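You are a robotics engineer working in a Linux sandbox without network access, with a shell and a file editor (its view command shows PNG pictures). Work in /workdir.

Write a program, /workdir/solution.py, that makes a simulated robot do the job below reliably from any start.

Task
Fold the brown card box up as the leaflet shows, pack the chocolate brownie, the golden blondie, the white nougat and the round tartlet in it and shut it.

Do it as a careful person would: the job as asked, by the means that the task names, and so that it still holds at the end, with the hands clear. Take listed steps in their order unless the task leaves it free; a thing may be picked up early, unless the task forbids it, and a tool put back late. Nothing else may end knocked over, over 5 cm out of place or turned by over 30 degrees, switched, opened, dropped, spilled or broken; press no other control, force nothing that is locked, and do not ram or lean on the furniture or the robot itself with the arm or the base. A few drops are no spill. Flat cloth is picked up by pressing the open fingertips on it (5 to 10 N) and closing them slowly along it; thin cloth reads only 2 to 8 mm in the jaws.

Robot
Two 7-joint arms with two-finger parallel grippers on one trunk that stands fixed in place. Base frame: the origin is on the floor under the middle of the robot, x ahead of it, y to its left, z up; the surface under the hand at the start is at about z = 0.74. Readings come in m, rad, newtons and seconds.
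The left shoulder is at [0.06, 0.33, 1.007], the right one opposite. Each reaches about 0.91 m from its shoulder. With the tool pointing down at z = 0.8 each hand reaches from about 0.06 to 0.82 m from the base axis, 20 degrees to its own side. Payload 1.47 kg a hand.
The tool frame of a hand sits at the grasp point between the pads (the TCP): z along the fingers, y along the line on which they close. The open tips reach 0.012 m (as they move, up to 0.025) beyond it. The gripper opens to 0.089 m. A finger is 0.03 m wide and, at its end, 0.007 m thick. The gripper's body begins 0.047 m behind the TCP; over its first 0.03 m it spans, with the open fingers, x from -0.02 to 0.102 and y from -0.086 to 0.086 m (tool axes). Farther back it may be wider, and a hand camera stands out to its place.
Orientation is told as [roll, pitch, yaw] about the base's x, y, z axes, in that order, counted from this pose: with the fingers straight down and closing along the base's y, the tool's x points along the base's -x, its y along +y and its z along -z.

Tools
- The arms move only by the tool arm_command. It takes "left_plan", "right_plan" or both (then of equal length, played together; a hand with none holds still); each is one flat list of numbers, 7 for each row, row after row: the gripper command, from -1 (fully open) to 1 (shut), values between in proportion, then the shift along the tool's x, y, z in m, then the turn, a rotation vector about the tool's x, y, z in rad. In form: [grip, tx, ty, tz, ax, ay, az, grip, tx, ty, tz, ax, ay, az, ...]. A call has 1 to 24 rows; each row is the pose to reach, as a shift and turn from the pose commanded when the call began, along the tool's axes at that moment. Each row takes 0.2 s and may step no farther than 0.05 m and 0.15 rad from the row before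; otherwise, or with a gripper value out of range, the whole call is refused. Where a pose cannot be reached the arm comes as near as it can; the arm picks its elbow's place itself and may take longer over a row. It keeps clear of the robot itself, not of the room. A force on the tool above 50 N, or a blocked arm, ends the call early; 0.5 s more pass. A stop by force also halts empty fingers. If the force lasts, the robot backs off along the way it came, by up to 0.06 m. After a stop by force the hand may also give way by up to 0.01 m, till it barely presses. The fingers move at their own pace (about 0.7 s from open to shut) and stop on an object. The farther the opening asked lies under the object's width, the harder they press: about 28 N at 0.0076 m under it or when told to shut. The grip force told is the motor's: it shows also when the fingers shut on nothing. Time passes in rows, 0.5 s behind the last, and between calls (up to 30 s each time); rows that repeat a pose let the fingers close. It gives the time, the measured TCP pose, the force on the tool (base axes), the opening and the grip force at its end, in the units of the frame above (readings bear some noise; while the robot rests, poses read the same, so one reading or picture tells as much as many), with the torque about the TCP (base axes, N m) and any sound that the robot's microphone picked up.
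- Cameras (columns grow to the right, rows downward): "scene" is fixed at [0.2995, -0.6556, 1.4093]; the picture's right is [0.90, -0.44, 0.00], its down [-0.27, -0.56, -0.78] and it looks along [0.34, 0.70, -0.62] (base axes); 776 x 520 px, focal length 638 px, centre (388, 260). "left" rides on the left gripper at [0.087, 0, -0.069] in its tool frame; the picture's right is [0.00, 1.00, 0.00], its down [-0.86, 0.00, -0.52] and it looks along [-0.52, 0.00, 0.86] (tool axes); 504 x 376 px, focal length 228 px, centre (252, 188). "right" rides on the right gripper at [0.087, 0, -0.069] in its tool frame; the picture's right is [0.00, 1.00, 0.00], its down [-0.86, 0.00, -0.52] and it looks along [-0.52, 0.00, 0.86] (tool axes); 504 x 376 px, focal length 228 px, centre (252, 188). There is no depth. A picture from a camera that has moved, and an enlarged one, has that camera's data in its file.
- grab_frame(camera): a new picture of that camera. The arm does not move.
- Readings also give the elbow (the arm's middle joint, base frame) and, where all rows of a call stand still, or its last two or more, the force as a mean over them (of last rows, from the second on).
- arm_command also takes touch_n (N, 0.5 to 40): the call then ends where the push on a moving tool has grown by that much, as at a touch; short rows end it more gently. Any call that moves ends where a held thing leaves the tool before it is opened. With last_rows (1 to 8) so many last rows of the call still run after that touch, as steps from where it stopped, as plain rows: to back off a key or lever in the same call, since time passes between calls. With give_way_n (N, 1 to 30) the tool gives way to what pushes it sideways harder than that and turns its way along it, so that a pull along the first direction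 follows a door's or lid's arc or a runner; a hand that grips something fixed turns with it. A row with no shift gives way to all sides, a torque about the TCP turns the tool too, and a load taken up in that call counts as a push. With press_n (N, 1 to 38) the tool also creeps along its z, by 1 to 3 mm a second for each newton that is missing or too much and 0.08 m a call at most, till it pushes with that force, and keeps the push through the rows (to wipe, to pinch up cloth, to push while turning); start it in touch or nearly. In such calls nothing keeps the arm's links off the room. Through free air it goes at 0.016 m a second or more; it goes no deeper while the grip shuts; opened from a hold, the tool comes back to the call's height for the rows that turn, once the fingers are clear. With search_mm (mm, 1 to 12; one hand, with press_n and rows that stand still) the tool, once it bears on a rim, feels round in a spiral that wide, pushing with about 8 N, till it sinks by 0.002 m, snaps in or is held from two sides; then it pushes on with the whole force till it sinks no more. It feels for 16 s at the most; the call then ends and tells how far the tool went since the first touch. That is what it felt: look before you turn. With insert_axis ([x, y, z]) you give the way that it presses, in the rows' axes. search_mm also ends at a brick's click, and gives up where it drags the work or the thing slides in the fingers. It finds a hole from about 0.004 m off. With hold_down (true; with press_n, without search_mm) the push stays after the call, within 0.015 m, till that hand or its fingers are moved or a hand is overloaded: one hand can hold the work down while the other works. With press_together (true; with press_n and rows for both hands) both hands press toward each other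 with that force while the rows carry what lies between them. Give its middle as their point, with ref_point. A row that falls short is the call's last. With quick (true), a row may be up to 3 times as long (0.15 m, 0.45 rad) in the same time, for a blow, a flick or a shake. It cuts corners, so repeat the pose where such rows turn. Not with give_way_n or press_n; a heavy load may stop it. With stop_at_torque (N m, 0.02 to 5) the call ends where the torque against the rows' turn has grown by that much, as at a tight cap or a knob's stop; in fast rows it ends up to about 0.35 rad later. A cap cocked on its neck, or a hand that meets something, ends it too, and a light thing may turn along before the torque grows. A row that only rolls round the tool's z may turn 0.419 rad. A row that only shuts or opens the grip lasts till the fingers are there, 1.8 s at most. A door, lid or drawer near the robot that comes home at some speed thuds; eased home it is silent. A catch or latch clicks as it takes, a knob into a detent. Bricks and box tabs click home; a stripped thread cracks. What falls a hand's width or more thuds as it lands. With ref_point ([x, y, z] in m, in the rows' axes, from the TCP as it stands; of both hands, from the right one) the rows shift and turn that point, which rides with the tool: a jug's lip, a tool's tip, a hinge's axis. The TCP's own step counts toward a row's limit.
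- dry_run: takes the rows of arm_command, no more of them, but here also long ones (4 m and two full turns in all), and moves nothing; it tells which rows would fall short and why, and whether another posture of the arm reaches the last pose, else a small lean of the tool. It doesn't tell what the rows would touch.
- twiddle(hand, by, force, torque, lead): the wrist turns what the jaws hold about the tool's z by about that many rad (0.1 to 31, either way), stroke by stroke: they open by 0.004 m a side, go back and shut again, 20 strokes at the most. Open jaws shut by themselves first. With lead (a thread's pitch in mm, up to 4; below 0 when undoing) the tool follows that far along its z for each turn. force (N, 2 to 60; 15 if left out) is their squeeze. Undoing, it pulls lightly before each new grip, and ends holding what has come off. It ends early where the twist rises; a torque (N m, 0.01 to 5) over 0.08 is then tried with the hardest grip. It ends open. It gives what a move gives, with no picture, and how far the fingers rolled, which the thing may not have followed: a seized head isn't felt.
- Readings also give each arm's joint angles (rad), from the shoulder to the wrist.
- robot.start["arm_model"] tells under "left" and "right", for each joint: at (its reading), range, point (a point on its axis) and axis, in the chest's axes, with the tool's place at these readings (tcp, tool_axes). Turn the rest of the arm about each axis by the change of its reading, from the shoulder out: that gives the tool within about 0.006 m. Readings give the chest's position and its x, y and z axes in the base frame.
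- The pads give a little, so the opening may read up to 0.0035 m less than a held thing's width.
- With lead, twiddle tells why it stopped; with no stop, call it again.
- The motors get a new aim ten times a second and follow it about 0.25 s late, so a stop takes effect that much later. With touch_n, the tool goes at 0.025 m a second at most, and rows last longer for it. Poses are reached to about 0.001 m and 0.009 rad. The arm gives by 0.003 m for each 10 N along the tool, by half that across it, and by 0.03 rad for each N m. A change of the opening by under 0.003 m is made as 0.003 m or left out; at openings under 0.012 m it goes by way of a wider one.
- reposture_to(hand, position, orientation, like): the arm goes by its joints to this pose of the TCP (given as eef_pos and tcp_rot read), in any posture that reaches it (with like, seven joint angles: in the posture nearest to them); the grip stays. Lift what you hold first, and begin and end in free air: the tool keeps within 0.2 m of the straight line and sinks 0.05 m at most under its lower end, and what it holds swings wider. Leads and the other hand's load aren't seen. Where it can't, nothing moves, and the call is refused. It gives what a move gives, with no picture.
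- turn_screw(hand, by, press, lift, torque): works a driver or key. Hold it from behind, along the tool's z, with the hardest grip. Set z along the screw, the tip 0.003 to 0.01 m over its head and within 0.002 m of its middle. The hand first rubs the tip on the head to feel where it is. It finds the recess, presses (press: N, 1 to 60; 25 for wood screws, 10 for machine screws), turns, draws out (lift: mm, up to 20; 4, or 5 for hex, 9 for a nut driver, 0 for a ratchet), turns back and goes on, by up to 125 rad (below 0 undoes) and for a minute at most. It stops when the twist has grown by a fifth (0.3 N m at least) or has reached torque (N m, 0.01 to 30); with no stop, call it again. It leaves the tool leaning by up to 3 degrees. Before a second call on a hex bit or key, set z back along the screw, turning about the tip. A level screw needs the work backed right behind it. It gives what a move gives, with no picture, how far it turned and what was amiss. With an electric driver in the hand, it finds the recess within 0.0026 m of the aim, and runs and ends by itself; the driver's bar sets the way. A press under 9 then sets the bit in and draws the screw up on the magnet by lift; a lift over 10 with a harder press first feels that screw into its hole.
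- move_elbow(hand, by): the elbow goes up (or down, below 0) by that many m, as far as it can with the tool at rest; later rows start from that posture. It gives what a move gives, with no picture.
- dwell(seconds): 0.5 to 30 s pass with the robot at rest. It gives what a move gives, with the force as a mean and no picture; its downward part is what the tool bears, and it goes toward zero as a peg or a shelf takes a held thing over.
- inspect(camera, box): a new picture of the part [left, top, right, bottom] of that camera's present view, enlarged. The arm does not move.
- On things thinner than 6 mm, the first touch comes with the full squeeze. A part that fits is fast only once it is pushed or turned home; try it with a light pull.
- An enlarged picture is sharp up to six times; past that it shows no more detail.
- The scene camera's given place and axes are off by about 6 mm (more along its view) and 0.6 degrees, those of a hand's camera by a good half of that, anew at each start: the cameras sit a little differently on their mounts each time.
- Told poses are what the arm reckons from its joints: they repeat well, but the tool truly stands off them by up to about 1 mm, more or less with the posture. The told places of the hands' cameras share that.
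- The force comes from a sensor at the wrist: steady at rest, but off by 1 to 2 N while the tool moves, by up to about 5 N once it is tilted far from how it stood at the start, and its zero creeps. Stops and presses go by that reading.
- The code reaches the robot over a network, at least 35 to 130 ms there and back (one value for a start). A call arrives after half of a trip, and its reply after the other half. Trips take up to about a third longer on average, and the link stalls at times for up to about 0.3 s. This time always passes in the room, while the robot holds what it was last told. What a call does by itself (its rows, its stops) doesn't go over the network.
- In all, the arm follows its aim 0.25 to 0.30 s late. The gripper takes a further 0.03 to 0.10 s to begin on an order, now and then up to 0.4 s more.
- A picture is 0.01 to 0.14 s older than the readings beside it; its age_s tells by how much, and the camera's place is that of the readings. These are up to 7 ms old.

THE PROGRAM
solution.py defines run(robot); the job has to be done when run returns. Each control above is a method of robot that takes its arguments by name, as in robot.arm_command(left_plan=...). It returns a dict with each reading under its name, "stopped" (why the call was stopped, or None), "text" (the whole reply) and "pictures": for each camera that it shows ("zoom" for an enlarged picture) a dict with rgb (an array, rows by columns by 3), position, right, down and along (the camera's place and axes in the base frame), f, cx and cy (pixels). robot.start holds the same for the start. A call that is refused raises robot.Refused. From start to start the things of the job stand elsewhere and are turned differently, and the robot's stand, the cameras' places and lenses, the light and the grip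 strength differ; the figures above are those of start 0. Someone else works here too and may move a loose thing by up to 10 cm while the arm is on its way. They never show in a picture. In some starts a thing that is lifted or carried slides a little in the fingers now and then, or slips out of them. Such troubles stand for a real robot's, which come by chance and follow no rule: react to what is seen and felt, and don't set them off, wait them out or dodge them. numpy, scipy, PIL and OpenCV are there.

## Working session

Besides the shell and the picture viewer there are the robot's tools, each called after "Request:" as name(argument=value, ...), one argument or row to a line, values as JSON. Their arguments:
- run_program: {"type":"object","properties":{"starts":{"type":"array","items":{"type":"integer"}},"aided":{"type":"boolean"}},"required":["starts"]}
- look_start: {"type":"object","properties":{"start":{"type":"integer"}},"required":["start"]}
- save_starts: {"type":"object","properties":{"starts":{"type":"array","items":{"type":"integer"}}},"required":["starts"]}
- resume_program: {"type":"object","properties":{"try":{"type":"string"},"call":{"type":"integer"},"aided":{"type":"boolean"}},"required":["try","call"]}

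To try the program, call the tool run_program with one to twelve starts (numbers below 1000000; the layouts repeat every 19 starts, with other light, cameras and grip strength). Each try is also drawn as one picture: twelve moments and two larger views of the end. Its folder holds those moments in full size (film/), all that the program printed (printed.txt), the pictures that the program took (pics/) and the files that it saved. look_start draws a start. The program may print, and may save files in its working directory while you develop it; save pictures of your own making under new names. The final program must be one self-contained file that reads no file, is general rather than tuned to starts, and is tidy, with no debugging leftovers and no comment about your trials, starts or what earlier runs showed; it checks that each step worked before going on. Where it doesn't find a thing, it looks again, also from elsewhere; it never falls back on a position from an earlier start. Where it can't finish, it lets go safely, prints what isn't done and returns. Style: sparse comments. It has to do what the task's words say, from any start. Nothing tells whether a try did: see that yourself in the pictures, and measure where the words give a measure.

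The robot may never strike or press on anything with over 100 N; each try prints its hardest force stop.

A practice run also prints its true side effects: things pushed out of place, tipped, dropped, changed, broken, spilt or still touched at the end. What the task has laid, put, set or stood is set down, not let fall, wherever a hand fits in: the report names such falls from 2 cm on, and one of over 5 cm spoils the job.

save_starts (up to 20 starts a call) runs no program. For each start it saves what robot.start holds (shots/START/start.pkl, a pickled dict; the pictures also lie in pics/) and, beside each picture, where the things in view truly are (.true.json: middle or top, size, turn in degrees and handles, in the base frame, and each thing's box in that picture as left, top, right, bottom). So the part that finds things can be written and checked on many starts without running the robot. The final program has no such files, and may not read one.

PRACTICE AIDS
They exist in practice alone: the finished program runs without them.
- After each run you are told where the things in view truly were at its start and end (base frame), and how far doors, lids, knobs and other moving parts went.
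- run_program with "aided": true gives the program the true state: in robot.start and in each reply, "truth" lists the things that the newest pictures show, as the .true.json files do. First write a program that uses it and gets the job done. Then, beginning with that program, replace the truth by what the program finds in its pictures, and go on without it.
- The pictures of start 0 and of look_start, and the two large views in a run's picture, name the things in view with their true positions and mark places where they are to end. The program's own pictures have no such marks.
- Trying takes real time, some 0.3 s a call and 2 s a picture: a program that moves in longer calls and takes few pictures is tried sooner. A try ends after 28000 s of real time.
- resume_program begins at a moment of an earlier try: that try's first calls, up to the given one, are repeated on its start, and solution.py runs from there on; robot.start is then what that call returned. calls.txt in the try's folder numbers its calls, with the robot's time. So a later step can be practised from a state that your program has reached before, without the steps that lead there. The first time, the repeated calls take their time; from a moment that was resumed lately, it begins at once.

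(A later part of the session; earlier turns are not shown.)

```bash
cd /workdir; cat dev/a0.py dev/a5.py
```

```text
"""Fold the card box from its flat blank, pack the four bakes in it and shut it."""
import math
import re
from contextlib import suppress

import cv2
import numpy as np
from scipy.ndimage import maximum_filter1d
from scipy.optimize import least_squares
from scipy.spatial.transform import Rotation as Rot

X, Y, Z = np.eye(3)
TABLE = 0.74
DOWN = np.diag([-1.0, 1.0, -1.0])
OPEN = 0.0888
HALF_FINGER = 0.015
CAMERA = np.array([0.087, 0, -0.069])
HANDS = ('left', 'right')
SHOULDER = {'left': (0.06, 0.33), 'right': (0.06, -0.33)}
STAY = (None, None, None)


class Failed(Exception):
    pass


# Geometry; all angles are in degrees.

def vec(*a):
    return np.array(a, float)


def norm(a):
    return float(np.linalg.norm(a))


def sin(deg):
    return math.sin(math.radians(deg))


def cos(deg):
    return math.cos(math.radians(deg))


def rot(axis, deg):
    return Rot.from_rotvec(axis / norm(axis) * math.radians(deg)).as_matrix()


def wrap(deg, about=0.0, period=360):
    return (deg - about + period / 2) % period - period / 2 + about


def heading(v):
    return math.degrees(math.atan2(v[1], v[0]))


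def toward(deg):
    return vec(cos(deg), sin(deg), 0)


def shares(n):
    return np.arange(1, n + 1) / n


def tip_reach(w):
    """How far the fingertips stand beyond the grasp point at an opening."""
    return float(np.interp(w, [0, 0.02, 0.04, 0.05, 0.06, 0.075, OPEN],
                           [0.0245, 0.0252, 0.0245, 0.0232, 0.0215, 0.0178, 0.0130]))


def upright(camera):
    """Tool axes with the fingers down and the camera toward a heading."""
    return rot(Z, camera + 180) @ DOWN


def lean_to(direction, deg):
    """The turn that tips the hand's back from the vertical toward a level direction."""
    return rot(np.cross(Z, direction), deg)


def split(R):
    """Tool axes as a lean (rotation vector) and the heading of the camera."""
    axis = np.cross(Z, -R[:, 2])
    lean = axis / max(norm(axis), 1e-9) * math.atan2(norm(axis), -R[2, 2])
    return lean, heading(Rot.from_rotvec(-lean).apply(R[:, 0]))


class Frame:
    def __init__(self, origin, yaw):
        self.put(origin, yaw)

    def put(self, origin, yaw):
        self.o, self.yaw, self.R = np.array(origin, float), yaw, rot(Z, yaw)

    def at(self, p):
        return self.o + np.asarray(p) @ self.R.T

    def local(self, p):
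        return (p - self.o) @ self.R

    def pose(self, tip, R, w, pad=None):
        """The hand pose that puts the middle of the tips, or the pad edge of the finger toward `pad`, at `tip`."""
        p = np.asarray(tip, float) - R[:, 2] * tip_reach(w)
        if pad is not None:
            p = p - R[:, 1] * math.copysign(w / 2, R[:, 1] @ pad)
        return self.at(p), self.R @ R, w


def pinned(point, place, yaw, tip=0.0):
    """The frame that has its own `point` at `place`, tipped about its x axis."""
    F = Frame(place, yaw)
    F.R = F.R @ rot(X, tip)
    F.o = F.at(-point)
    return F


# The arms

class Rig:
    """Both arms, driven by ways: lists of (position, axes, opening) in the base frame, None for no change."""

    def __init__(self, robot):
        self.robot, self.last, self.clicks = robot, robot.start, 0
        self.cmd = {h: [*self.pose(h), self.width(h)] for h in HANDS}
        self.mount = {h: np.zeros(6) for h in HANDS}

    def pose(self, h):
        return np.array(self.last[h + '_eef_pos']), Rot.from_euler('xyz', self.last[h + '_tcp_rot']).as_matrix() @ DOWN

    def force(self, h):
        return np.array(self.last[h + '_ft_force'])

    def width(self, h):
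        return self.last[h + '_grip_width']

    def squeeze(self, h):
        return self.last[h + '_grip_force']

    def holds(self, h):
        for _ in range(2):
            if self.squeeze(h) < 0.7:
                self.wait(0.5)
        return self.squeeze(h) >= 0.7

    def sync(self, h):
        self.cmd[h][:2] = self.pose(h)

    def rows(self, h, way, step):
        p, R, w = self.cmd[h]
        out = []
        for q, S, v in way:
            q, S, v = p if q is None else q, R if S is None else S, w if v is None else v
            turn = Rot.from_matrix(R.T @ S).as_rotvec()
            for t in shares(max(1, math.ceil(max(norm(q - p) / step, norm(turn) / 0.14) - 1e-6))):
                out.append((p + (q - p) * t, R @ Rot.from_rotvec(turn * t).as_matrix(), w + (v - w) * t))
            p, R, w = q, S, v
        return out

    def plan(self, h, rows):
        p, R, _ = self.cmd[h]
        return [float(x) for q, S, w in rows
                for x in (np.clip(1 - 2 * w / OPEN, -1, 1), *(R.T @ (q - p)), *Rot.from_matrix(R.T @ S).as_rotvec())]

    def go(self, ways, step=0.04, holding=None, **options):
        """Play the ways of one or both hands; true if a touch that was asked for ended them."""
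        for _ in range(60):
            if holding and not self.holds(holding):
                raise Failed('a thing has slipped out of the fingers')
            plans = {h: self.rows(h, way, step) for h, way in ways.items()}
            wide = any(np.trace(self.cmd[h][1].T @ row[1]) < -0.7 for h in plans for row in plans[h][:24])
            n = min(max(map(len, plans.values())), 18 if wide else 24)
            part = {h: (rows + rows[-1:] * n)[:n] for h, rows in plans.items()}
            self.last = self.robot.arm_command(**{h + '_plan': self.plan(h, rows) for h, rows in part.items()}, **options)
            text, why, short = self.last['text'], self.last['stopped'], 0
            self.clicks += sum(line.count('click') for line in text.splitlines() if line.startswith('heard'))
            row = re.search(r'row (\d+)', why or '')
            n = min(n, int(row.group(1))) if row else n
            for h, rows in part.items():
                self.cmd[h] = list(rows[n - 1])
                if why or h + ' hand out of reach' in text:
                    self.sync(h)
                    short = max(short, norm(self.cmd[h][0] - rows[-1][0]))
            # A stop also ends the push of a hand that was holding the work down.
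            relaxed = {h: [tuple(self.cmd[h])] for h in HANDS
                       if why and h not in ways and norm(self.cmd[h][0] - self.pose(h)[0]) > 0.003}
            for h in relaxed:
                self.sync(h)
            if why and 'left the tool' not in why:
                if 'touch_n' in options:
                    return True
                raise Failed('a hand has run into something')
            if not why and all(len(rows) <= n for rows in plans.values()):
                if short > 0.012:
                    raise Failed('an arm does not reach')
                return False
            ways = {**relaxed, **{h: rows[n:] or rows[-1:] for h, rows in plans.items()}}
        raise Failed('a move does not come to its end')

    def move(self, h, *way, **options):
        return self.go({h: way}, **options)

    def shift(self, h, d, **options):
        return self.move(h, (self.cmd[h][0] + d, None, None), **options)

    def swing(self, h, goal):
        """A straight way to a pose, rolling the way round that the wrist has room for."""
        (p, R, w), (q, S, v) = self.cmd[h], goal
        (lean0, turn0), (lean1, turn1) = split(R), split(S)
        roll = math.degrees(self.last[h + '_joint angles'][6]) * (1 if h == 'left' else -1)
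        turn0 = wrap(turn0, heading(p[:2] - SHOULDER[h]) + roll)
        turn1 = wrap(turn1, heading(q[:2] - SHOULDER[h]))
        return [(p + (q - p) * t, Rot.from_rotvec(lean0 + (lean1 - lean0) * t).as_matrix() @ upright(turn0 + (turn1 - turn0) * t),
                 w + (v - w) * t) for t in shares(max(1, math.ceil(abs(turn1 - turn0) / 40)))]

    def travel(self, **goals):
        self.go({h: self.swing(h, goal) + [STAY] for h, goal in goals.items()})
        for h in goals:
            self.sync(h)

    def settle(self, **goals):
        """Travel through free air and take up the easy posture, out of which the arms wind themselves as they work."""
        self.rise()
        with suppress(Failed):
            self.travel(**goals)
        for h, (p, R, _) in goals.items():
            with suppress(self.robot.Refused):
                self.reposture(h, p, R)

    def rise(self, height=0.2):
        low = [h for h in HANDS if self.pose(h)[0][2] < TABLE + height - 0.01]
        if low:
            with suppress(Failed):
                self.go({h: [(vec(*self.pose(h)[0][:2], TABLE + height), None, None)] for h in low}, step=0.025)

    def back_off(self, h):
        """Let go and draw the hand back along its fingers."""
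        self.sync(h)
        p, R, _ = self.cmd[h]
        with suppress(Failed, self.robot.Refused):
            self.move(h, (None, None, min(OPEN, self.width(h) + 0.015)), STAY, STAY, (p - R[:, 2] * 0.06, None, None), step=0.015)

    def withdraw(self):
        for h in HANDS:
            self.back_off(h)
        self.rise()

    def stiffly(self, **goals):
        """Go to poses under load, making up for what the arms give."""
        self.go({h: [goal, STAY] for h, goal in goals.items()}, step=0.006)
        self.go({h: [(2 * p - self.pose(h)[0], None, None)] for h, (p, _, _) in goals.items()}, step=0.006)

    def give(self, h, force):
        """How far the command has to lead the hand for it to push with `force`."""
        r = self.cmd[h][0] - (*SHOULDER[h], 1.007)
        along = r * (r @ force) / (r @ r)
        return 0.00035 * along + 0.0021 * (r @ r) * (force - along)

    def bear(self, h, force, zero, within=2.0):
        """With the hand in touch, bring its push to `force`; gives the push reached."""
        for _ in range(6):
            missing = force - (zero - self.force(h))
            if norm(missing) < within:
                break
            self.shift(h, 0.9 * self.give(h, missing), step=0.006)
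        return zero - self.force(h)

    def wait(self, seconds):
        self.last = self.robot.dwell(seconds=seconds)

    def reposture(self, h, p, R):
        self.last = self.robot.reposture_to(hand=h, position=list(map(float, p)), like=[-0.5, 0.5, 0.8, 1.6, -0.4, 1.3, 0.0],
                                            orientation=Rot.from_matrix(R @ DOWN).as_euler('xyz').tolist())
        self.sync(h)

    def picture(self, h, box):
        if box:
            return self.robot.inspect(camera=h, box=box)['pictures']['zoom']
        return self.robot.grab_frame(camera=h)['pictures'][h]

    def look(self, h, box=None, masked=True):
        return View(self.picture(h, box), self.mount[h], self.width(h) if masked else None)


def looking(target, camera, height, lean=0.0, w=OPEN):
    """A hand pose whose camera stands `height` over `target` and shows it clear of the fingers."""
    R = lean_to(-toward(camera), lean) @ upright(camera)
    return target + height * (Z + toward(camera) * sin(16 - lean)) - R @ CAMERA, R, w


# Side walls and ears

HAND_OF = {-1: 'left', 1: 'right'}
UNSURE = 45


def hold(g, B, h, spot, R, force):
    g.move(h, B.pose((*spot, 0.010), R, 0), step=0.025)
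    zero = g.force(h)
    g.move(h, B.pose((*spot, 0.002), R, 0), step=0.004)
    g.bear(h, B.R @ force, zero)


def let_go(g, h, height=0.1):
    p = g.pose(h)[0]
    g.move(h, (p + Z * 0.002, None, None), (vec(p[0], p[1], TABLE + height), None, None), step=0.015)


def crease_in(g):
    """Card keeps more of a fold that is held for a while."""
    g.wait(6)


def holding(side):
    return (-side * 0.035, 0.0), lean_to(-side * X, 20) @ upright(90 + 90 * side)


class Crease:
    """A crease on the table and the hand that works on the panel beyond it."""

    def __init__(self, g, B, h, point, out, length, camera):
        self.g, self.B, self.h, self.point, self.out, self.length, self.camera = g, B, h, point, out, length, camera

    def pad(self, u, z, tilt, w=0.04):
        return self.B.pose(self.point + self.out * u + Z * z, lean_to(self.out, tilt) @ upright(self.camera), w, self.out)

    def face(self, a, r, tilt):
        return self.pad(r * cos(a) + CARD / 2 * sin(a), r * sin(a) + CARD / 2 * (1 - cos(a)), tilt)

    def ready(self, z):
        return self.pad(self.length + 0.008, z, 5, 0.07)

    def lift(self, top, push=18, spring=4.4):
        """Press a pad against the flat panel's edge and carry the edge up by friction."""
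        g, h, L, out = self.g, self.h, self.length, self.B.R @ self.out
        for _ in range(3):
            g.move(h, self.ready(0.007), step=0.025)
            zero = g.force(h)
            g.move(h, self.ready(-0.001), step=0.004)
            g.bear(h, -3 * Z, zero, 1.5)
            g.shift(h, -0.012 * out, step=0.004)
            first = -push * out - 3 * Z
            g.bear(h, first, zero, 1.5)
            (p, R, w), way = g.cmd[h], []
            for a in (0.5, 1, 2, *range(4, top + 1, 3)):
                force = -push * (cos(a) * out + sin(a) * Z) + spring * min(1, a / 12) * (cos(a) * Z - sin(a) * out)
                way.append((p + L * ((cos(a) - 1) * out + sin(a) * Z) + g.give(h, force - first), R, w))
            g.move(h, *way, step=0.02)
            carried = norm(g.force(h) - zero) > 6
            g.move(h, self.ready(L * sin(top)), step=0.01)
            if carried:
                break


def raise_side(g, B, side):
    h, other, (spot, R) = HAND_OF[side], HAND_OF[-side], holding(side)
    c = Crease(g, B, h, vec(side * HALF_X, 0, 0), side * X, WALL, 90)
    approach(g, B, lambda: {other: B.pose((*spot, 0.09), R, 0), h: c.ready(0.08)})
    hold(g, B, other, spot, R, (side * 6, 0, -32))
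    if B.folds.get(('side', side), 0) < 14:
        c.lift(44)
    g.move(h, c.pad(WALL + 0.012, 0.005, 25))
    g.move(h, c.pad(0.03, 0.010, 25), c.face(60, 0.028, 25), step=0.006)
    g.move(h, *[c.face(a, 0.03, 20) for a in np.linspace(70, 152, 8)], step=0.008)
    crease_in(g)
    g.move(h, *[c.face(a, 0.03, 20) for a in (110, 90, 70, 50)], c.pad(0.035, 0.075, 20, 0.05))
    let_go(g, other)
    B.folds['side', side] = UNSURE
    return gauge(view_box(g, B), B, ('side', side), range(14, 100, 2)) > 70


def fold_ear(g, B, side, end):
    """Push the ear in with the back of a finger, then wipe it round onto its wall."""
    h, tight, clear = HAND_OF[side], 0.03 if end < 0 else 0.019, 0.068 if end < 0 else 0.058
    up, inward = vec(side * cos(85), 0, sin(85)), vec(-side * sin(85), 0, cos(85))
    R = lean_to(-Y, 15 if end > 0 else 0) @ upright(90)
    hinge = vec(side * HALF_X, end * (EAR_Y + 0.002), CARD / 2)

    def outer(n, t, z=0.009):
        return B.pose(hinge + (-side * n, end * t, z), lean_to(side * X, 10) @ R, 0.04, side * X)

    def inner(n, t, w, height=0.026):
        return B.pose(hinge + end * t * Y + up * height + inward * n, lean_to(side * X, 5) @ R, w, inward)

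    g.move(h, outer(-0.022, 0.042, 0.085), outer(-0.022, 0.042), step=0.02)
    g.move(h, outer(0.015, 0.038), outer(0.036, 0.021), STAY, STAY, step=0.008)
    g.move(h, outer(0.015, clear, 0.015), inner(0.022, clear, 0.05), step=0.015)
    g.move(h, inner(0.026, 0.005, 0.05), inner(0.026, -0.032, 0.04), inner(tight - CARD / 2, -0.032, tight), STAY, step=0.008)
    crease_in(g)
    g.move(h, inner(0.03, -0.03, 0.032), inner(0.03, 0.02, 0.032), inner(0.022, 0.04, 0.04), inner(0.015, 0.04, 0.04, 0.085), step=0.012)


def fold_ears(g, B, side):
    h, other, (spot, R) = HAND_OF[side], HAND_OF[-side], holding(side)
    approach(g, B, lambda: {other: B.pose((*spot, 0.09), R, 0), h: B.pose((side * 0.1, 0, 0.1), upright(90), 0.06)})
    hold(g, B, other, spot, R, (0, 0, -15))
    for end in (-1, 1):
        if B.folds.get(('ear', side, end), 0) < 74:
            fold_ear(g, B, side, end)
    let_go(g, other)
    views = view_box(g, B)
    gauge(views, B, ('side', side), range(50, 100, 2))
    return min([gauge(views, B, ('ear', side, end), range(40, 116, 3)) for end in (-1, 1)]) >= 74


# The front wall, rolled over the ears until its tabs click into the slots

def raise_front(g, B):
    h, spot, R = 'left', (0.005, 0.045), lean_to(X + Y / 2, 22) @ upright(0)
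    edge = Crease(g, B, h, vec(0, -HALF_Y - 0.048, 0), -Y, 0.0485, 180)
    for _ in range(3):
        g.travel(left=edge.ready(0.1))
        approach(g, B, lambda: dict(left=edge.ready(0.1), right=B.pose((*spot, 0.09), R, 0)))
        overhang = B.edge + 0.2 - B.o[0]
        if overhang < 0.012:
            break
        hold(g, B, 'right', spot, R, (0, 0, -8))
        g.shift('right', X * overhang + g.give('right', 3 * X), step=0.012)
        let_go(g, 'right')
        B.put(B.o + X * overhang, B.yaw)
        view_box(g, B)
    hold(g, B, 'right', spot, R, (0, -6, -32))
    edge.lift(55)
    c = Crease(g, B, h, vec(-0.035, -HALF_Y, 0), -Y, 0.0965, 180)
    g.move(h, c.pad(0.11, 0.005, 25))
    zero = g.force(h)
    g.move(h, c.pad(0.080, 0.009, 25), step=0.006)
    g.move(h, *[c.pad(0.076 * cos(a), 0.076 * sin(a), 25, 0.03) for a in range(15, 105, 8)], step=0.012)
    g.move(h, *[c.pad(-0.003 + 0.034 * cos(a), 0.053 + 0.034 * sin(a), 25, 0.025) for a in (135, 150, 165, 180)], step=0.006)
    return norm(g.force(h) - zero) > 2.5


def roll_front(g, B):
    h, clicks = 'left', g.clicks

    def finger(y, z, tilt, w):
        return B.pose((-0.035, y - HALF_Y, z), lean_to(-Y, tilt) @ lean_to(-X, 8) @ upright(180), w, Y)

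    g.move(h, finger(0.040, 0.056, 15, 0.003), STAY, STAY, finger(0.039, 0.055, -3, 0.003))
    g.move(h, *[finger(0.038, 0.054, -6, w) for w in np.linspace(0.01, 0.066, 8)], STAY)
    g.move(h, finger(0.038, 0.052, 25, 0.066), finger(0.037, 0.050, 30, 0.044), step=0.003)
    let_go(g, 'right')
    for y, z in ((0.036, 0.042), (0.034, 0.035), (0.030, 0.028), (0.023, 0.022), (0.014, 0.018), (0.007, 0.014), (0, 0.01)):
        across = vec(y + 0.002, max(0, z - 0.026))
        g.move(h, finger(y, z, heading(across), norm(across)), STAY, step=0.006)
    on_rim = lambda z: B.pose((0.045, 0.004 - HALF_Y, z), lean_to(X, 15) @ upright(0), 0)
    g.travel(right=on_rim(0.09))
    g.move('right', on_rim(0.056))
    zero = g.force('right')
    with suppress(Failed):
        for force in (41, 44, 44):
            for _ in range(18):
                missing = force - norm(g.force('right') - zero)
                if missing < 1.5:
                    break
                g.shift('right', min(1, missing / 8) * (g.give('right', -4 * Z) * (1, 1, 0) - 0.003 * Z), step=0.002)
            crease_in(g)
    let_go(g, 'right', 0.12)
    g.move(h, (None, None, 0.035), STAY, STAY)
    g.shift(h, Z * 0.1)
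    B.folds.update({'front': 90, 'rim': 87, 'inner': 93, ('side', -1): 89, ('side', 1): 89, ('ear', -1, -1): 90, ('ear', 1, -1): 90})
    return g.clicks >= clicks + 2
```

```bash
cd /workdir; cat dev/a1.py dev/a2.py dev/a3.py
```

```text
# The blank, in the frame of its base: x to the right, y toward the lid.

HALF_X, HALF_Y, EAR_Y, WALL, RIM, CARD = 0.0865, 0.0765, 0.0732, 0.045, 0.0068, 0.003
INNER, LID, LID_X, FLAP = 0.0455, 0.1433, 0.0822, 0.037
MIDDLE = vec(0, 0.06, 0)
TOE = vec(0, -HALF_Y - CARD / 2, 0)
OUTLINE = np.array([(s * x, y, 0) for s in (-1, 1)
                    for x, y in ((0.08, -0.176), (0.132, -0.131), (0.132, 0.126), (0.12, 0.24), (0.065, 0.302))])

# How a line looks: the contrast of a dark line, of a cut edge's dots or, below 0, of a change of shade
SCORE, CUT, CORNER = 0.04, 0.1, -0.08

# name: parent, middle of the crease, way out from it, length, half width
PANELS = {'front': (None, (0, -HALF_Y), -Y, WALL, 0.083),
          'rim': ('front', (0, -HALF_Y - WALL), -Y, RIM, 0.083),
          'inner': ('rim', (0, -HALF_Y - WALL - RIM), -Y, INNER, 0.08),
          'back': (None, (0, HALF_Y), Y, WALL, 0.083),
          'lid': ('back', (0, HALF_Y + WALL), Y, LID, LID_X),
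          'tuck': ('lid', (0, HALF_Y + WALL + LID), Y, FLAP, 0.076),
          **{('side', s): (None, (s * HALF_X, 0), s * X, WALL, 0.074) for s in (-1, 1)},
          **{('wing', s): ('lid', (s * LID_X, 0.2), s * X, FLAP, 0.055) for s in (-1, 1)},
          **{('ear', s, e): (('side', s), (s * (HALF_X + WALL / 2), e * EAR_Y), e * Y, 0.055, 0.02)
             for s in (-1, 1) for e in (-1, 1)}}


def unfold(folds):
    """Each panel's crease middle, way out, way along the crease and inward normal."""
    moved, out = {None: (np.eye(3), np.zeros(3))}, {}
    for name, (parent, middle, way, _, _) in PANELS.items():
        (R, t), hinge, axis = moved[parent], vec(*middle, CARD / 2), np.cross(way, Z)
        S = R @ rot(axis, folds.get(name, 0))
        moved[name] = S, R @ hinge + t - S @ hinge
        out[name] = R @ hinge + t, S @ way, S @ axis, S @ Z
    return out


def strokes(middle, along, half, look):
    n = max(1, round(half / 0.009))
    return [np.r_[middle + along * half * u, along, look] for u in (2 * np.arange(n) + 1) / n - 1]


def edge_lines(folds, name):
    """Strokes on the cut edge that is on top of a side wall or an ear, else on the outside of a panel's crease."""
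    panels, (parent, _, _, length, half) = unfold(folds), PANELS[name]
    hinge, way, along, normal = panels[name]
    if name[0] == 'side':
        return strokes(hinge + way * (length - 0.0005), along, half, CUT)
    if name[0] == 'ear':
        return strokes(hinge + way * 0.022 + panels[parent][1] * 0.0201, way, 0.014, CUT) * 2
    corner = normal + (panels[parent][3] if parent else Z)
    return strokes(hinge - corner / norm(corner) * 0.0018, along, half - 0.004, CORNER)


def box_lines(folds):
    """Short strokes (place, direction, look) on the parts whose place is certain."""
    out = []
    for name, (hinge, way, along, normal) in unfold(folds).items():
        if not folds.get(name) and normal[2] > 0.99 and name not in ('rim', 'inner'):
            line = strokes(hinge + normal * CARD / 2, along, PANELS[name][4] - 0.003, SCORE)
            out += [s for s in line if name != 'front' or not 0.022 < abs(s[0]) < 0.068]
    raised = [name for name in folds if name[0] in ('side', 'ear') and folds[name] > 70]
    if 'front' in folds:
        raised += ['front', 'rim', 'inner'] + ['back', 'lid', 'tuck'] * ('lid' in folds)
    out += [line for name in raised for line in edge_lines(folds, name)]
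    return np.array(out)


def unhidden(lines, folds, eye):
    """Which strokes no raised panel hides from a point."""
    P, seen = lines[:, :3], np.ones(len(lines), bool)
    for name, (hinge, way, along, normal) in unfold(folds).items():
        if hinge[2] + way[2] * 0.01 > CARD:
            t = (hinge - P) @ normal / ((eye - P) @ normal)
            hit = P + t[:, None] * (eye - P) - hinge
            u, v = hit @ way, hit @ along
            seen &= ~((t > 0) & (t < 1) & (u > -0.001) & (u < PANELS[name][3] - 0.001) & (np.abs(v) < PANELS[name][4]))
    return seen


# Seeing

FINE = 0.0004


class View:
    def __init__(self, picture, mount=np.zeros(6), opening=None):
        self.f, self.middle = picture['f'], vec(picture['cx'], picture['cy']) - 0.5
        self.told = np.array(picture['position']), np.column_stack([picture[k] for k in ('right', 'down', 'along')])
        self.remount(mount)
        self.colour = np.log(np.asarray(picture['rgb'], 'f4') + 10)
        if opening is not None:
            self.colour[self.fingers(opening)] = np.nan
        self.grey = self.colour.mean(2)

    def remount(self, mount):
        p, R = self.told
        self.p, self.R = p + R @ mount[:3], R @ Rot.from_rotvec(mount[3:]).as_matrix()

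    def fingers(self, w):
        mask, axes = np.zeros(self.colour.shape[:2], 'u1'), np.array([(0, 1, 0), (-0.857, 0, -0.515), (-0.515, 0, 0.857)])
        for s in (-1, 1):
            corners = [(x, s * (w / 2 + y), tip_reach(w) + z) for x in (-0.02, 0.02)
                       for y, z in ((-0.004, 0.003), (0.011, 0.003), (0.026, -0.046), (-0.004, -0.075), (0.06, -0.075))]
            q = (corners - CAMERA) @ axes.T
            cv2.fillConvexPoly(mask, cv2.convexHull((q[:, :2] / q[:, 2:] * self.f + self.middle).astype('i4')), 1)
        mask[round(self.middle[1] + 0.715 * self.f):] = 1
        return mask > 0

    def pixel(self, P):
        q = (P - self.p) @ self.R
        return q[..., :2] / np.maximum(q[..., 2:], 1e-3) * self.f + self.middle

    def around(self, P):
        """The part of the picture to enlarge for a closer look at a point."""
        size = vec(*self.grey.shape[::-1])
        middle = np.clip(self.pixel(P), 0.28 * size, 0.72 * size)
        return [round(x) for x in (*(middle - 0.28 * size), *(middle + 0.28 * size))]

    def ray(self, uv):
        return np.concatenate([(uv - self.middle) / self.f, np.ones_like(uv[..., :1])], -1) @ self.R.T

    def sample(self, image, P):
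        """The image's values at points of the room; NaN where it does not show them."""
        uv = np.clip(self.pixel(P), -9, 9999).astype('f4')
        values = cv2.remap(image, uv.reshape(len(uv), -1, 2), None, cv2.INTER_LINEAR, borderValue=(np.nan,) * 3)
        return values.reshape(uv.shape[:-1] + image.shape[2:])


def grid(middle, half, step, z):
    x, y = (middle[i] + step * np.arange(-round(half / step), round(half / step) + 1) for i in (0, 1))
    return np.stack(np.meshgrid(x, y, [z], indexing='ij'), -1)[:, :, 0]


def blur(image, sigma):
    return cv2.GaussianBlur(image, (2 * math.ceil(2 * sigma) + 1,) * 2, sigma)


def search(view, folds, middle, half, yaws, step=0.003):
    """The place and turn, within `half` of `middle`, at which the most lines of the box show."""
    n, pad, lines = 2 * round(half / step) + 1, round(0.29 / step), box_lines(folds)
    layers, images = {}, (blur(view.grey, 0.7), -blur(np.abs(view.grey - blur(view.grey, 1.2)), 0.7))
    for z, cut in {(line[2].round(3), line[6] == CUT) for line in lines}:
        flat = blur(view.sample(images[int(cut)], grid(middle, (n // 2 + pad) * step, step, TABLE + z)), 0.8)
        layers[z, cut] = [np.nan_to_num(cv2.Sobel(flat, -1, i, j)) for i, j in ((0, 1), (1, 0), (0, 2), (1, 1), (2, 0))]
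    best = -np.inf, None
    for yaw in yaws:
        F = Frame((*middle[:2], TABLE), yaw)
        total, shown = np.zeros((n, n), 'f4'), {}
        for line in lines[unhidden(lines, folds, F.local(view.p))] if folds else lines:
            z, (a, b, _), look = line[2].round(3), F.R @ line[3:6], line[6]
            key = z, round(abs(line[3]), 1), look
            if key not in shown:
                x, y, xx, xy, yy = layers[z, look == CUT]
                ridge = (b * b - a * a) * (xx - yy) - 4 * a * b * xy if look > 0 else (abs(a * y - b * x) - abs(a * x + b * y)) / 4
                shown[key] = np.clip(ridge / (1.5 * abs(look)), -1, 1).astype('f4')
            i, j = np.round((F.R @ line[:3])[:2] / step).astype(int) + pad
            total += shown[key][i:i + n, j:j + n]
        i, j = np.unravel_index(total.argmax(), total.shape)
        if total[i, j] > best[0]:
            best = total[i, j], Frame(F.o + step * vec(i - n // 2, j - n // 2, 0), yaw)
    return best[1]


def evidence(view, B, lines, folds, gate):
    """The strokes in view, the directions across them, and how well a line shows at each offset up to `gate`."""
    P, T = B.at(lines[:, :3]), lines[:, 3:6] @ B.R.T
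    N = np.cross(T, P - view.p)
    N /= np.linalg.norm(N, axis=1)[:, None]
    k, flank = round(gate / FINE), 11
    u, v = FINE * np.arange(-k - flank - 4, k + flank + 5), np.linspace(-0.008, 0.008, 17)
    strips = view.sample(view.grey, P[:, None, None] + u[:, None, None] * N[:, None, None] + v[:, None] * T[:, None, None])
    profile = np.where(lines[:, 6:] == CUT, -np.abs(strips[..., 3:] - strips[..., :-3]).mean(2), strips.mean(2))
    smooth = np.lib.stride_tricks.sliding_window_view(profile, 9, 1) @ np.hanning(11)[1:-1] / 5
    at = lambda shift: smooth[:, flank + shift:flank + shift + 2 * k + 1]
    ridge = np.minimum((at(-flank) + at(flank)) / 2 - at(0), 4 * (np.minimum(at(-flank), at(flank)) - at(0)))
    strength = np.where(lines[:, 6:] > 0, ridge, np.abs(at(2) - at(-2))) / np.abs(lines[:, 6:])
    seen, strength = np.isfinite(strength[:, k]) & unhidden(lines, folds, B.local(view.p)), np.nan_to_num(strength)
    peaks = np.tanh(np.maximum(strength, 0)) * (strength == maximum_filter1d(strength, 9))
    spread = np.exp(-0.5 * (np.subtract.outer(*[np.arange(2 * k + 1)] * 2) * FINE / 0.0012) ** 2)
    return lines[seen], N[seen], (peaks[seen, None] * spread).max(2)


def nudged(B, x):
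    return Frame(B.o + (x[0], x[1], 0), B.yaw + 300 * x[2])


def refine(views, B, folds):
    """The frame near B that lays the box's lines on those of the pictures, and how well they fit both ways (1 at most)."""
    lines = box_lines(folds)
    for half in (0.01, 0.002):
        moves = np.stack(np.meshgrid(*[np.linspace(-half, half, 17)] * 3), -1).reshape(-1, 3)
        L, N, shown = map(np.concatenate, zip(*[evidence(view, B, lines, folds, 2 * half) for view in views]))
        effect = np.c_[N[:, :2], np.cross(B.at(L[:, :3]) - B.o, N)[:, 2] * math.radians(300)]
        offsets = np.round(moves @ effect.T / FINE).astype(int) + shown.shape[1] // 2
        fits = shown[np.arange(len(L)), np.clip(offsets, 0, shown.shape[1] - 1)]
        i = np.argmax(fits.sum(1) - np.sum((moves / 0.006) ** 2, 1))
        B, across = nudged(B, moves[i]), np.abs(L[:, 3]) > 0.7
    return B, math.sqrt(math.prod(fits[i, group].sum() / max(8, group.sum()) for group in (across, ~across)))


def showing(views, B, folds, names):
    """How well the edges of the named panels show where these folds put them (1 at most)."""
    lines = np.array([line for name in names for line in edge_lines(folds, name)])
    shown = [evidence(view, B, lines, folds, 0.004)[2] for view in views]
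    return sum(s[:, s.shape[1] // 2].sum() for s in shown) / max(len(lines), sum(map(len, shown)))


def gauge(views, B, name, angles, edges=None):
    """Note and give the fold at which a panel's edges show best; 0 if they show at none."""
    fit, angle = max((showing(views, B, {**B.folds, name: a}, edges or [name]), a) for a in angles)
    B.folds[name] = angle if fit > 0.3 else 0
    return B.folds[name]


def matches(view, B, lines):
    """The strokes that show in the picture, and their pixels."""
    L, N, shown = evidence(view, B, lines, {}, 0.004)
    offsets, clear = FINE * (shown.argmax(1) - shown.shape[1] // 2), shown.max(1) > 0.5
    return L[clear], view.pixel(B.at(L[:, :3]) + N * offsets[:, None])[clear]


def misses(view, B, lines, uv):
    N = np.cross(lines[:, 3:6] @ B.R.T, view.ray(uv))
    return np.sum((B.at(lines[:, :3]) - view.p) * N, 1) / np.linalg.norm(N, axis=1)


def fit_mounts(views, B):
    """The blank's frame and how the cameras really sit, from (hand, view) pairs of the flat blank."""
    lines, found = box_lines({}), []
    for h, view in views:
        C, _ = refine([view], search(view, {}, B.o, 0.021, B.yaw + np.arange(-4, 5)), {})
        found.append((h, view, *matches(view, C, lines)))

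    def mounts(x):
        return dict(zip(HANDS, x[3:].reshape(2, 6)))

    def off(x):
        for h, view, _, _ in found:
            view.remount(mounts(x)[h])
        return np.concatenate([misses(view, nudged(B, x), L, uv) for _, view, L, uv in found]
                              + [x[3:] * np.tile(np.repeat((0.15, 0.1), 3), 2)])

    x = least_squares(off, np.zeros(15)).x
    x = least_squares(off, x, loss='cauchy', f_scale=0.001).x
    off(x)
    return nudged(B, x), mounts(x), min(np.mean(np.abs(misses(view, nudged(B, x), L, uv)) < 0.0013) for _, view, L, uv in found)


BOARD, FLOOR, BAKE_TOP = TABLE + 0.01, TABLE + CARD, 0.015
# name: width, round or not, the mix of log colours that is about 1 higher on its top than around it
BAKES = {'chocolate brownie': (0.048, False, (-0.8, -0.8, 0)),
         'golden blondie': (0.048, False, (1.5, 1.5, -3)),
         'white nougat': (0.048, False, (-1.3, 0, 2.1)),
         'round tartlet': (0.052, True, (0, -0.6, -0.6))}


def outline(is_round):
    """Points and outward normals on a square bake's edge, or on that of the tartlet's filling."""
    if is_round:
        N = np.array([toward(a) for a in range(0, 360, 18)])
        return 0.022 * N, N
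    N = np.repeat([X, Y, -X, -Y], 5, 0)
    return 0.0237 * N + np.cross(Z, N) * np.tile(np.linspace(-0.018, 0.018, 5), 4)[:, None], N


def spot_bake(view, name, middle, half, foot=BOARD):
    """Where within `half` of `middle` a bake's outline fits best, and how well (1 at most)."""
    _, is_round, mix = BAKES[name]
    tone, (edge, normals), yaw = view.colour @ np.array(mix, 'f4'), outline(is_round), 0
    pixel = norm(view.p - (*middle[:2], foot)) / view.f
    for half, step, turn in ((half, 0.004, 15), (0.004, 0.001, 3), (0.001, 0.00033, 1)):
        places, gap, fits = grid(middle, half, step, foot).reshape(-1, 1, 3), max(0.75 * step, 1.2 * pixel, 0.001), []
        soft = blur(tone, max(0.5, 0.5 * gap / pixel))
        for a in [0] if is_round else yaw + turn * np.arange(-3, 4):
            P, N = places + edge @ rot(Z, a).T, normals @ rot(Z, a).T
            P[..., 2] += BAKE_TOP * (is_round | (np.sum(N * (view.p - P), -1) < 0))
            score = np.tanh(2 * np.nan_to_num(view.sample(soft, P - N * gap) - view.sample(soft, P + N * gap))).mean(1)
            fits.append((score.max(), a, places[score.argmax(), 0]))
        score, yaw, middle = max(fits, key=lambda fit: fit[0])
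    return Frame(middle, yaw), score


def unmoved(before, after, F):
    """Whether a bake's top shows in a second view where it did in the first."""
    top, area = (np.nan_to_num(view.sample(blur(view.grey, 1), grid(F.o, half, 0.001, F.o[2] + BAKE_TOP + 0.003)))
                 for view, half in ((before, 0.016), (after, 0.022)))
    return cv2.matchTemplate(area, top, cv2.TM_CCOEFF_NORMED).max() > 0.45


def free_depth(views):
    """The x of the table's near edge and of the leaflet's foot, where the wood's warm colour ends."""
    G = grid((0.6, -0.1), 0.384, 0.004, TABLE)
    a, b = (view.sample(blur(view.colour[..., 0] - view.colour[..., 2], 1), G) for view in views)
    warm = np.where(np.isnan(a), b, a)
    rows = np.array([np.median(row[np.isfinite(row)]) if np.isfinite(row).any() else np.nan for row in warm])
    i = np.nanargmax((rows[4:] - rows[:-4])[:80]) + 2
    edge = G[i, 0, 0]
    pale = (warm < np.nanmedian(rows[i + 3:i + 60]) - 0.17) & (G[..., 1] < 0.02) & (G[..., 0] > edge + 0.45)
    far = G[pale.sum(1) > 8, 0, 0]
    return edge, far.min() if len(far) else edge + 0.53


def floor_view(view, B):
    """The colours in the box on the level of a bake's top, in steps of 2 mm."""
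    return view.sample(blur(view.colour, 1), B.at(grid((0, 0), 0.08, 0.002, CARD + BAKE_TOP)))


def landed(before, after):
    """Where in the box a bake has come to lie, from the change of hue between two floor views; None if nothing has."""
    change = np.nan_to_num(after - before - np.nanmedian(after - before, (0, 1))).std(2)
    cover = cv2.blur(np.clip(change / 0.1, 0, 1).astype('f4'), (23, 23), borderType=cv2.BORDER_CONSTANT)
    i, j = np.unravel_index(cover.argmax(), cover.shape)
    return 0.002 * vec(i - 40, j - 40, 0) if cover.max() > 0.5 else None
```

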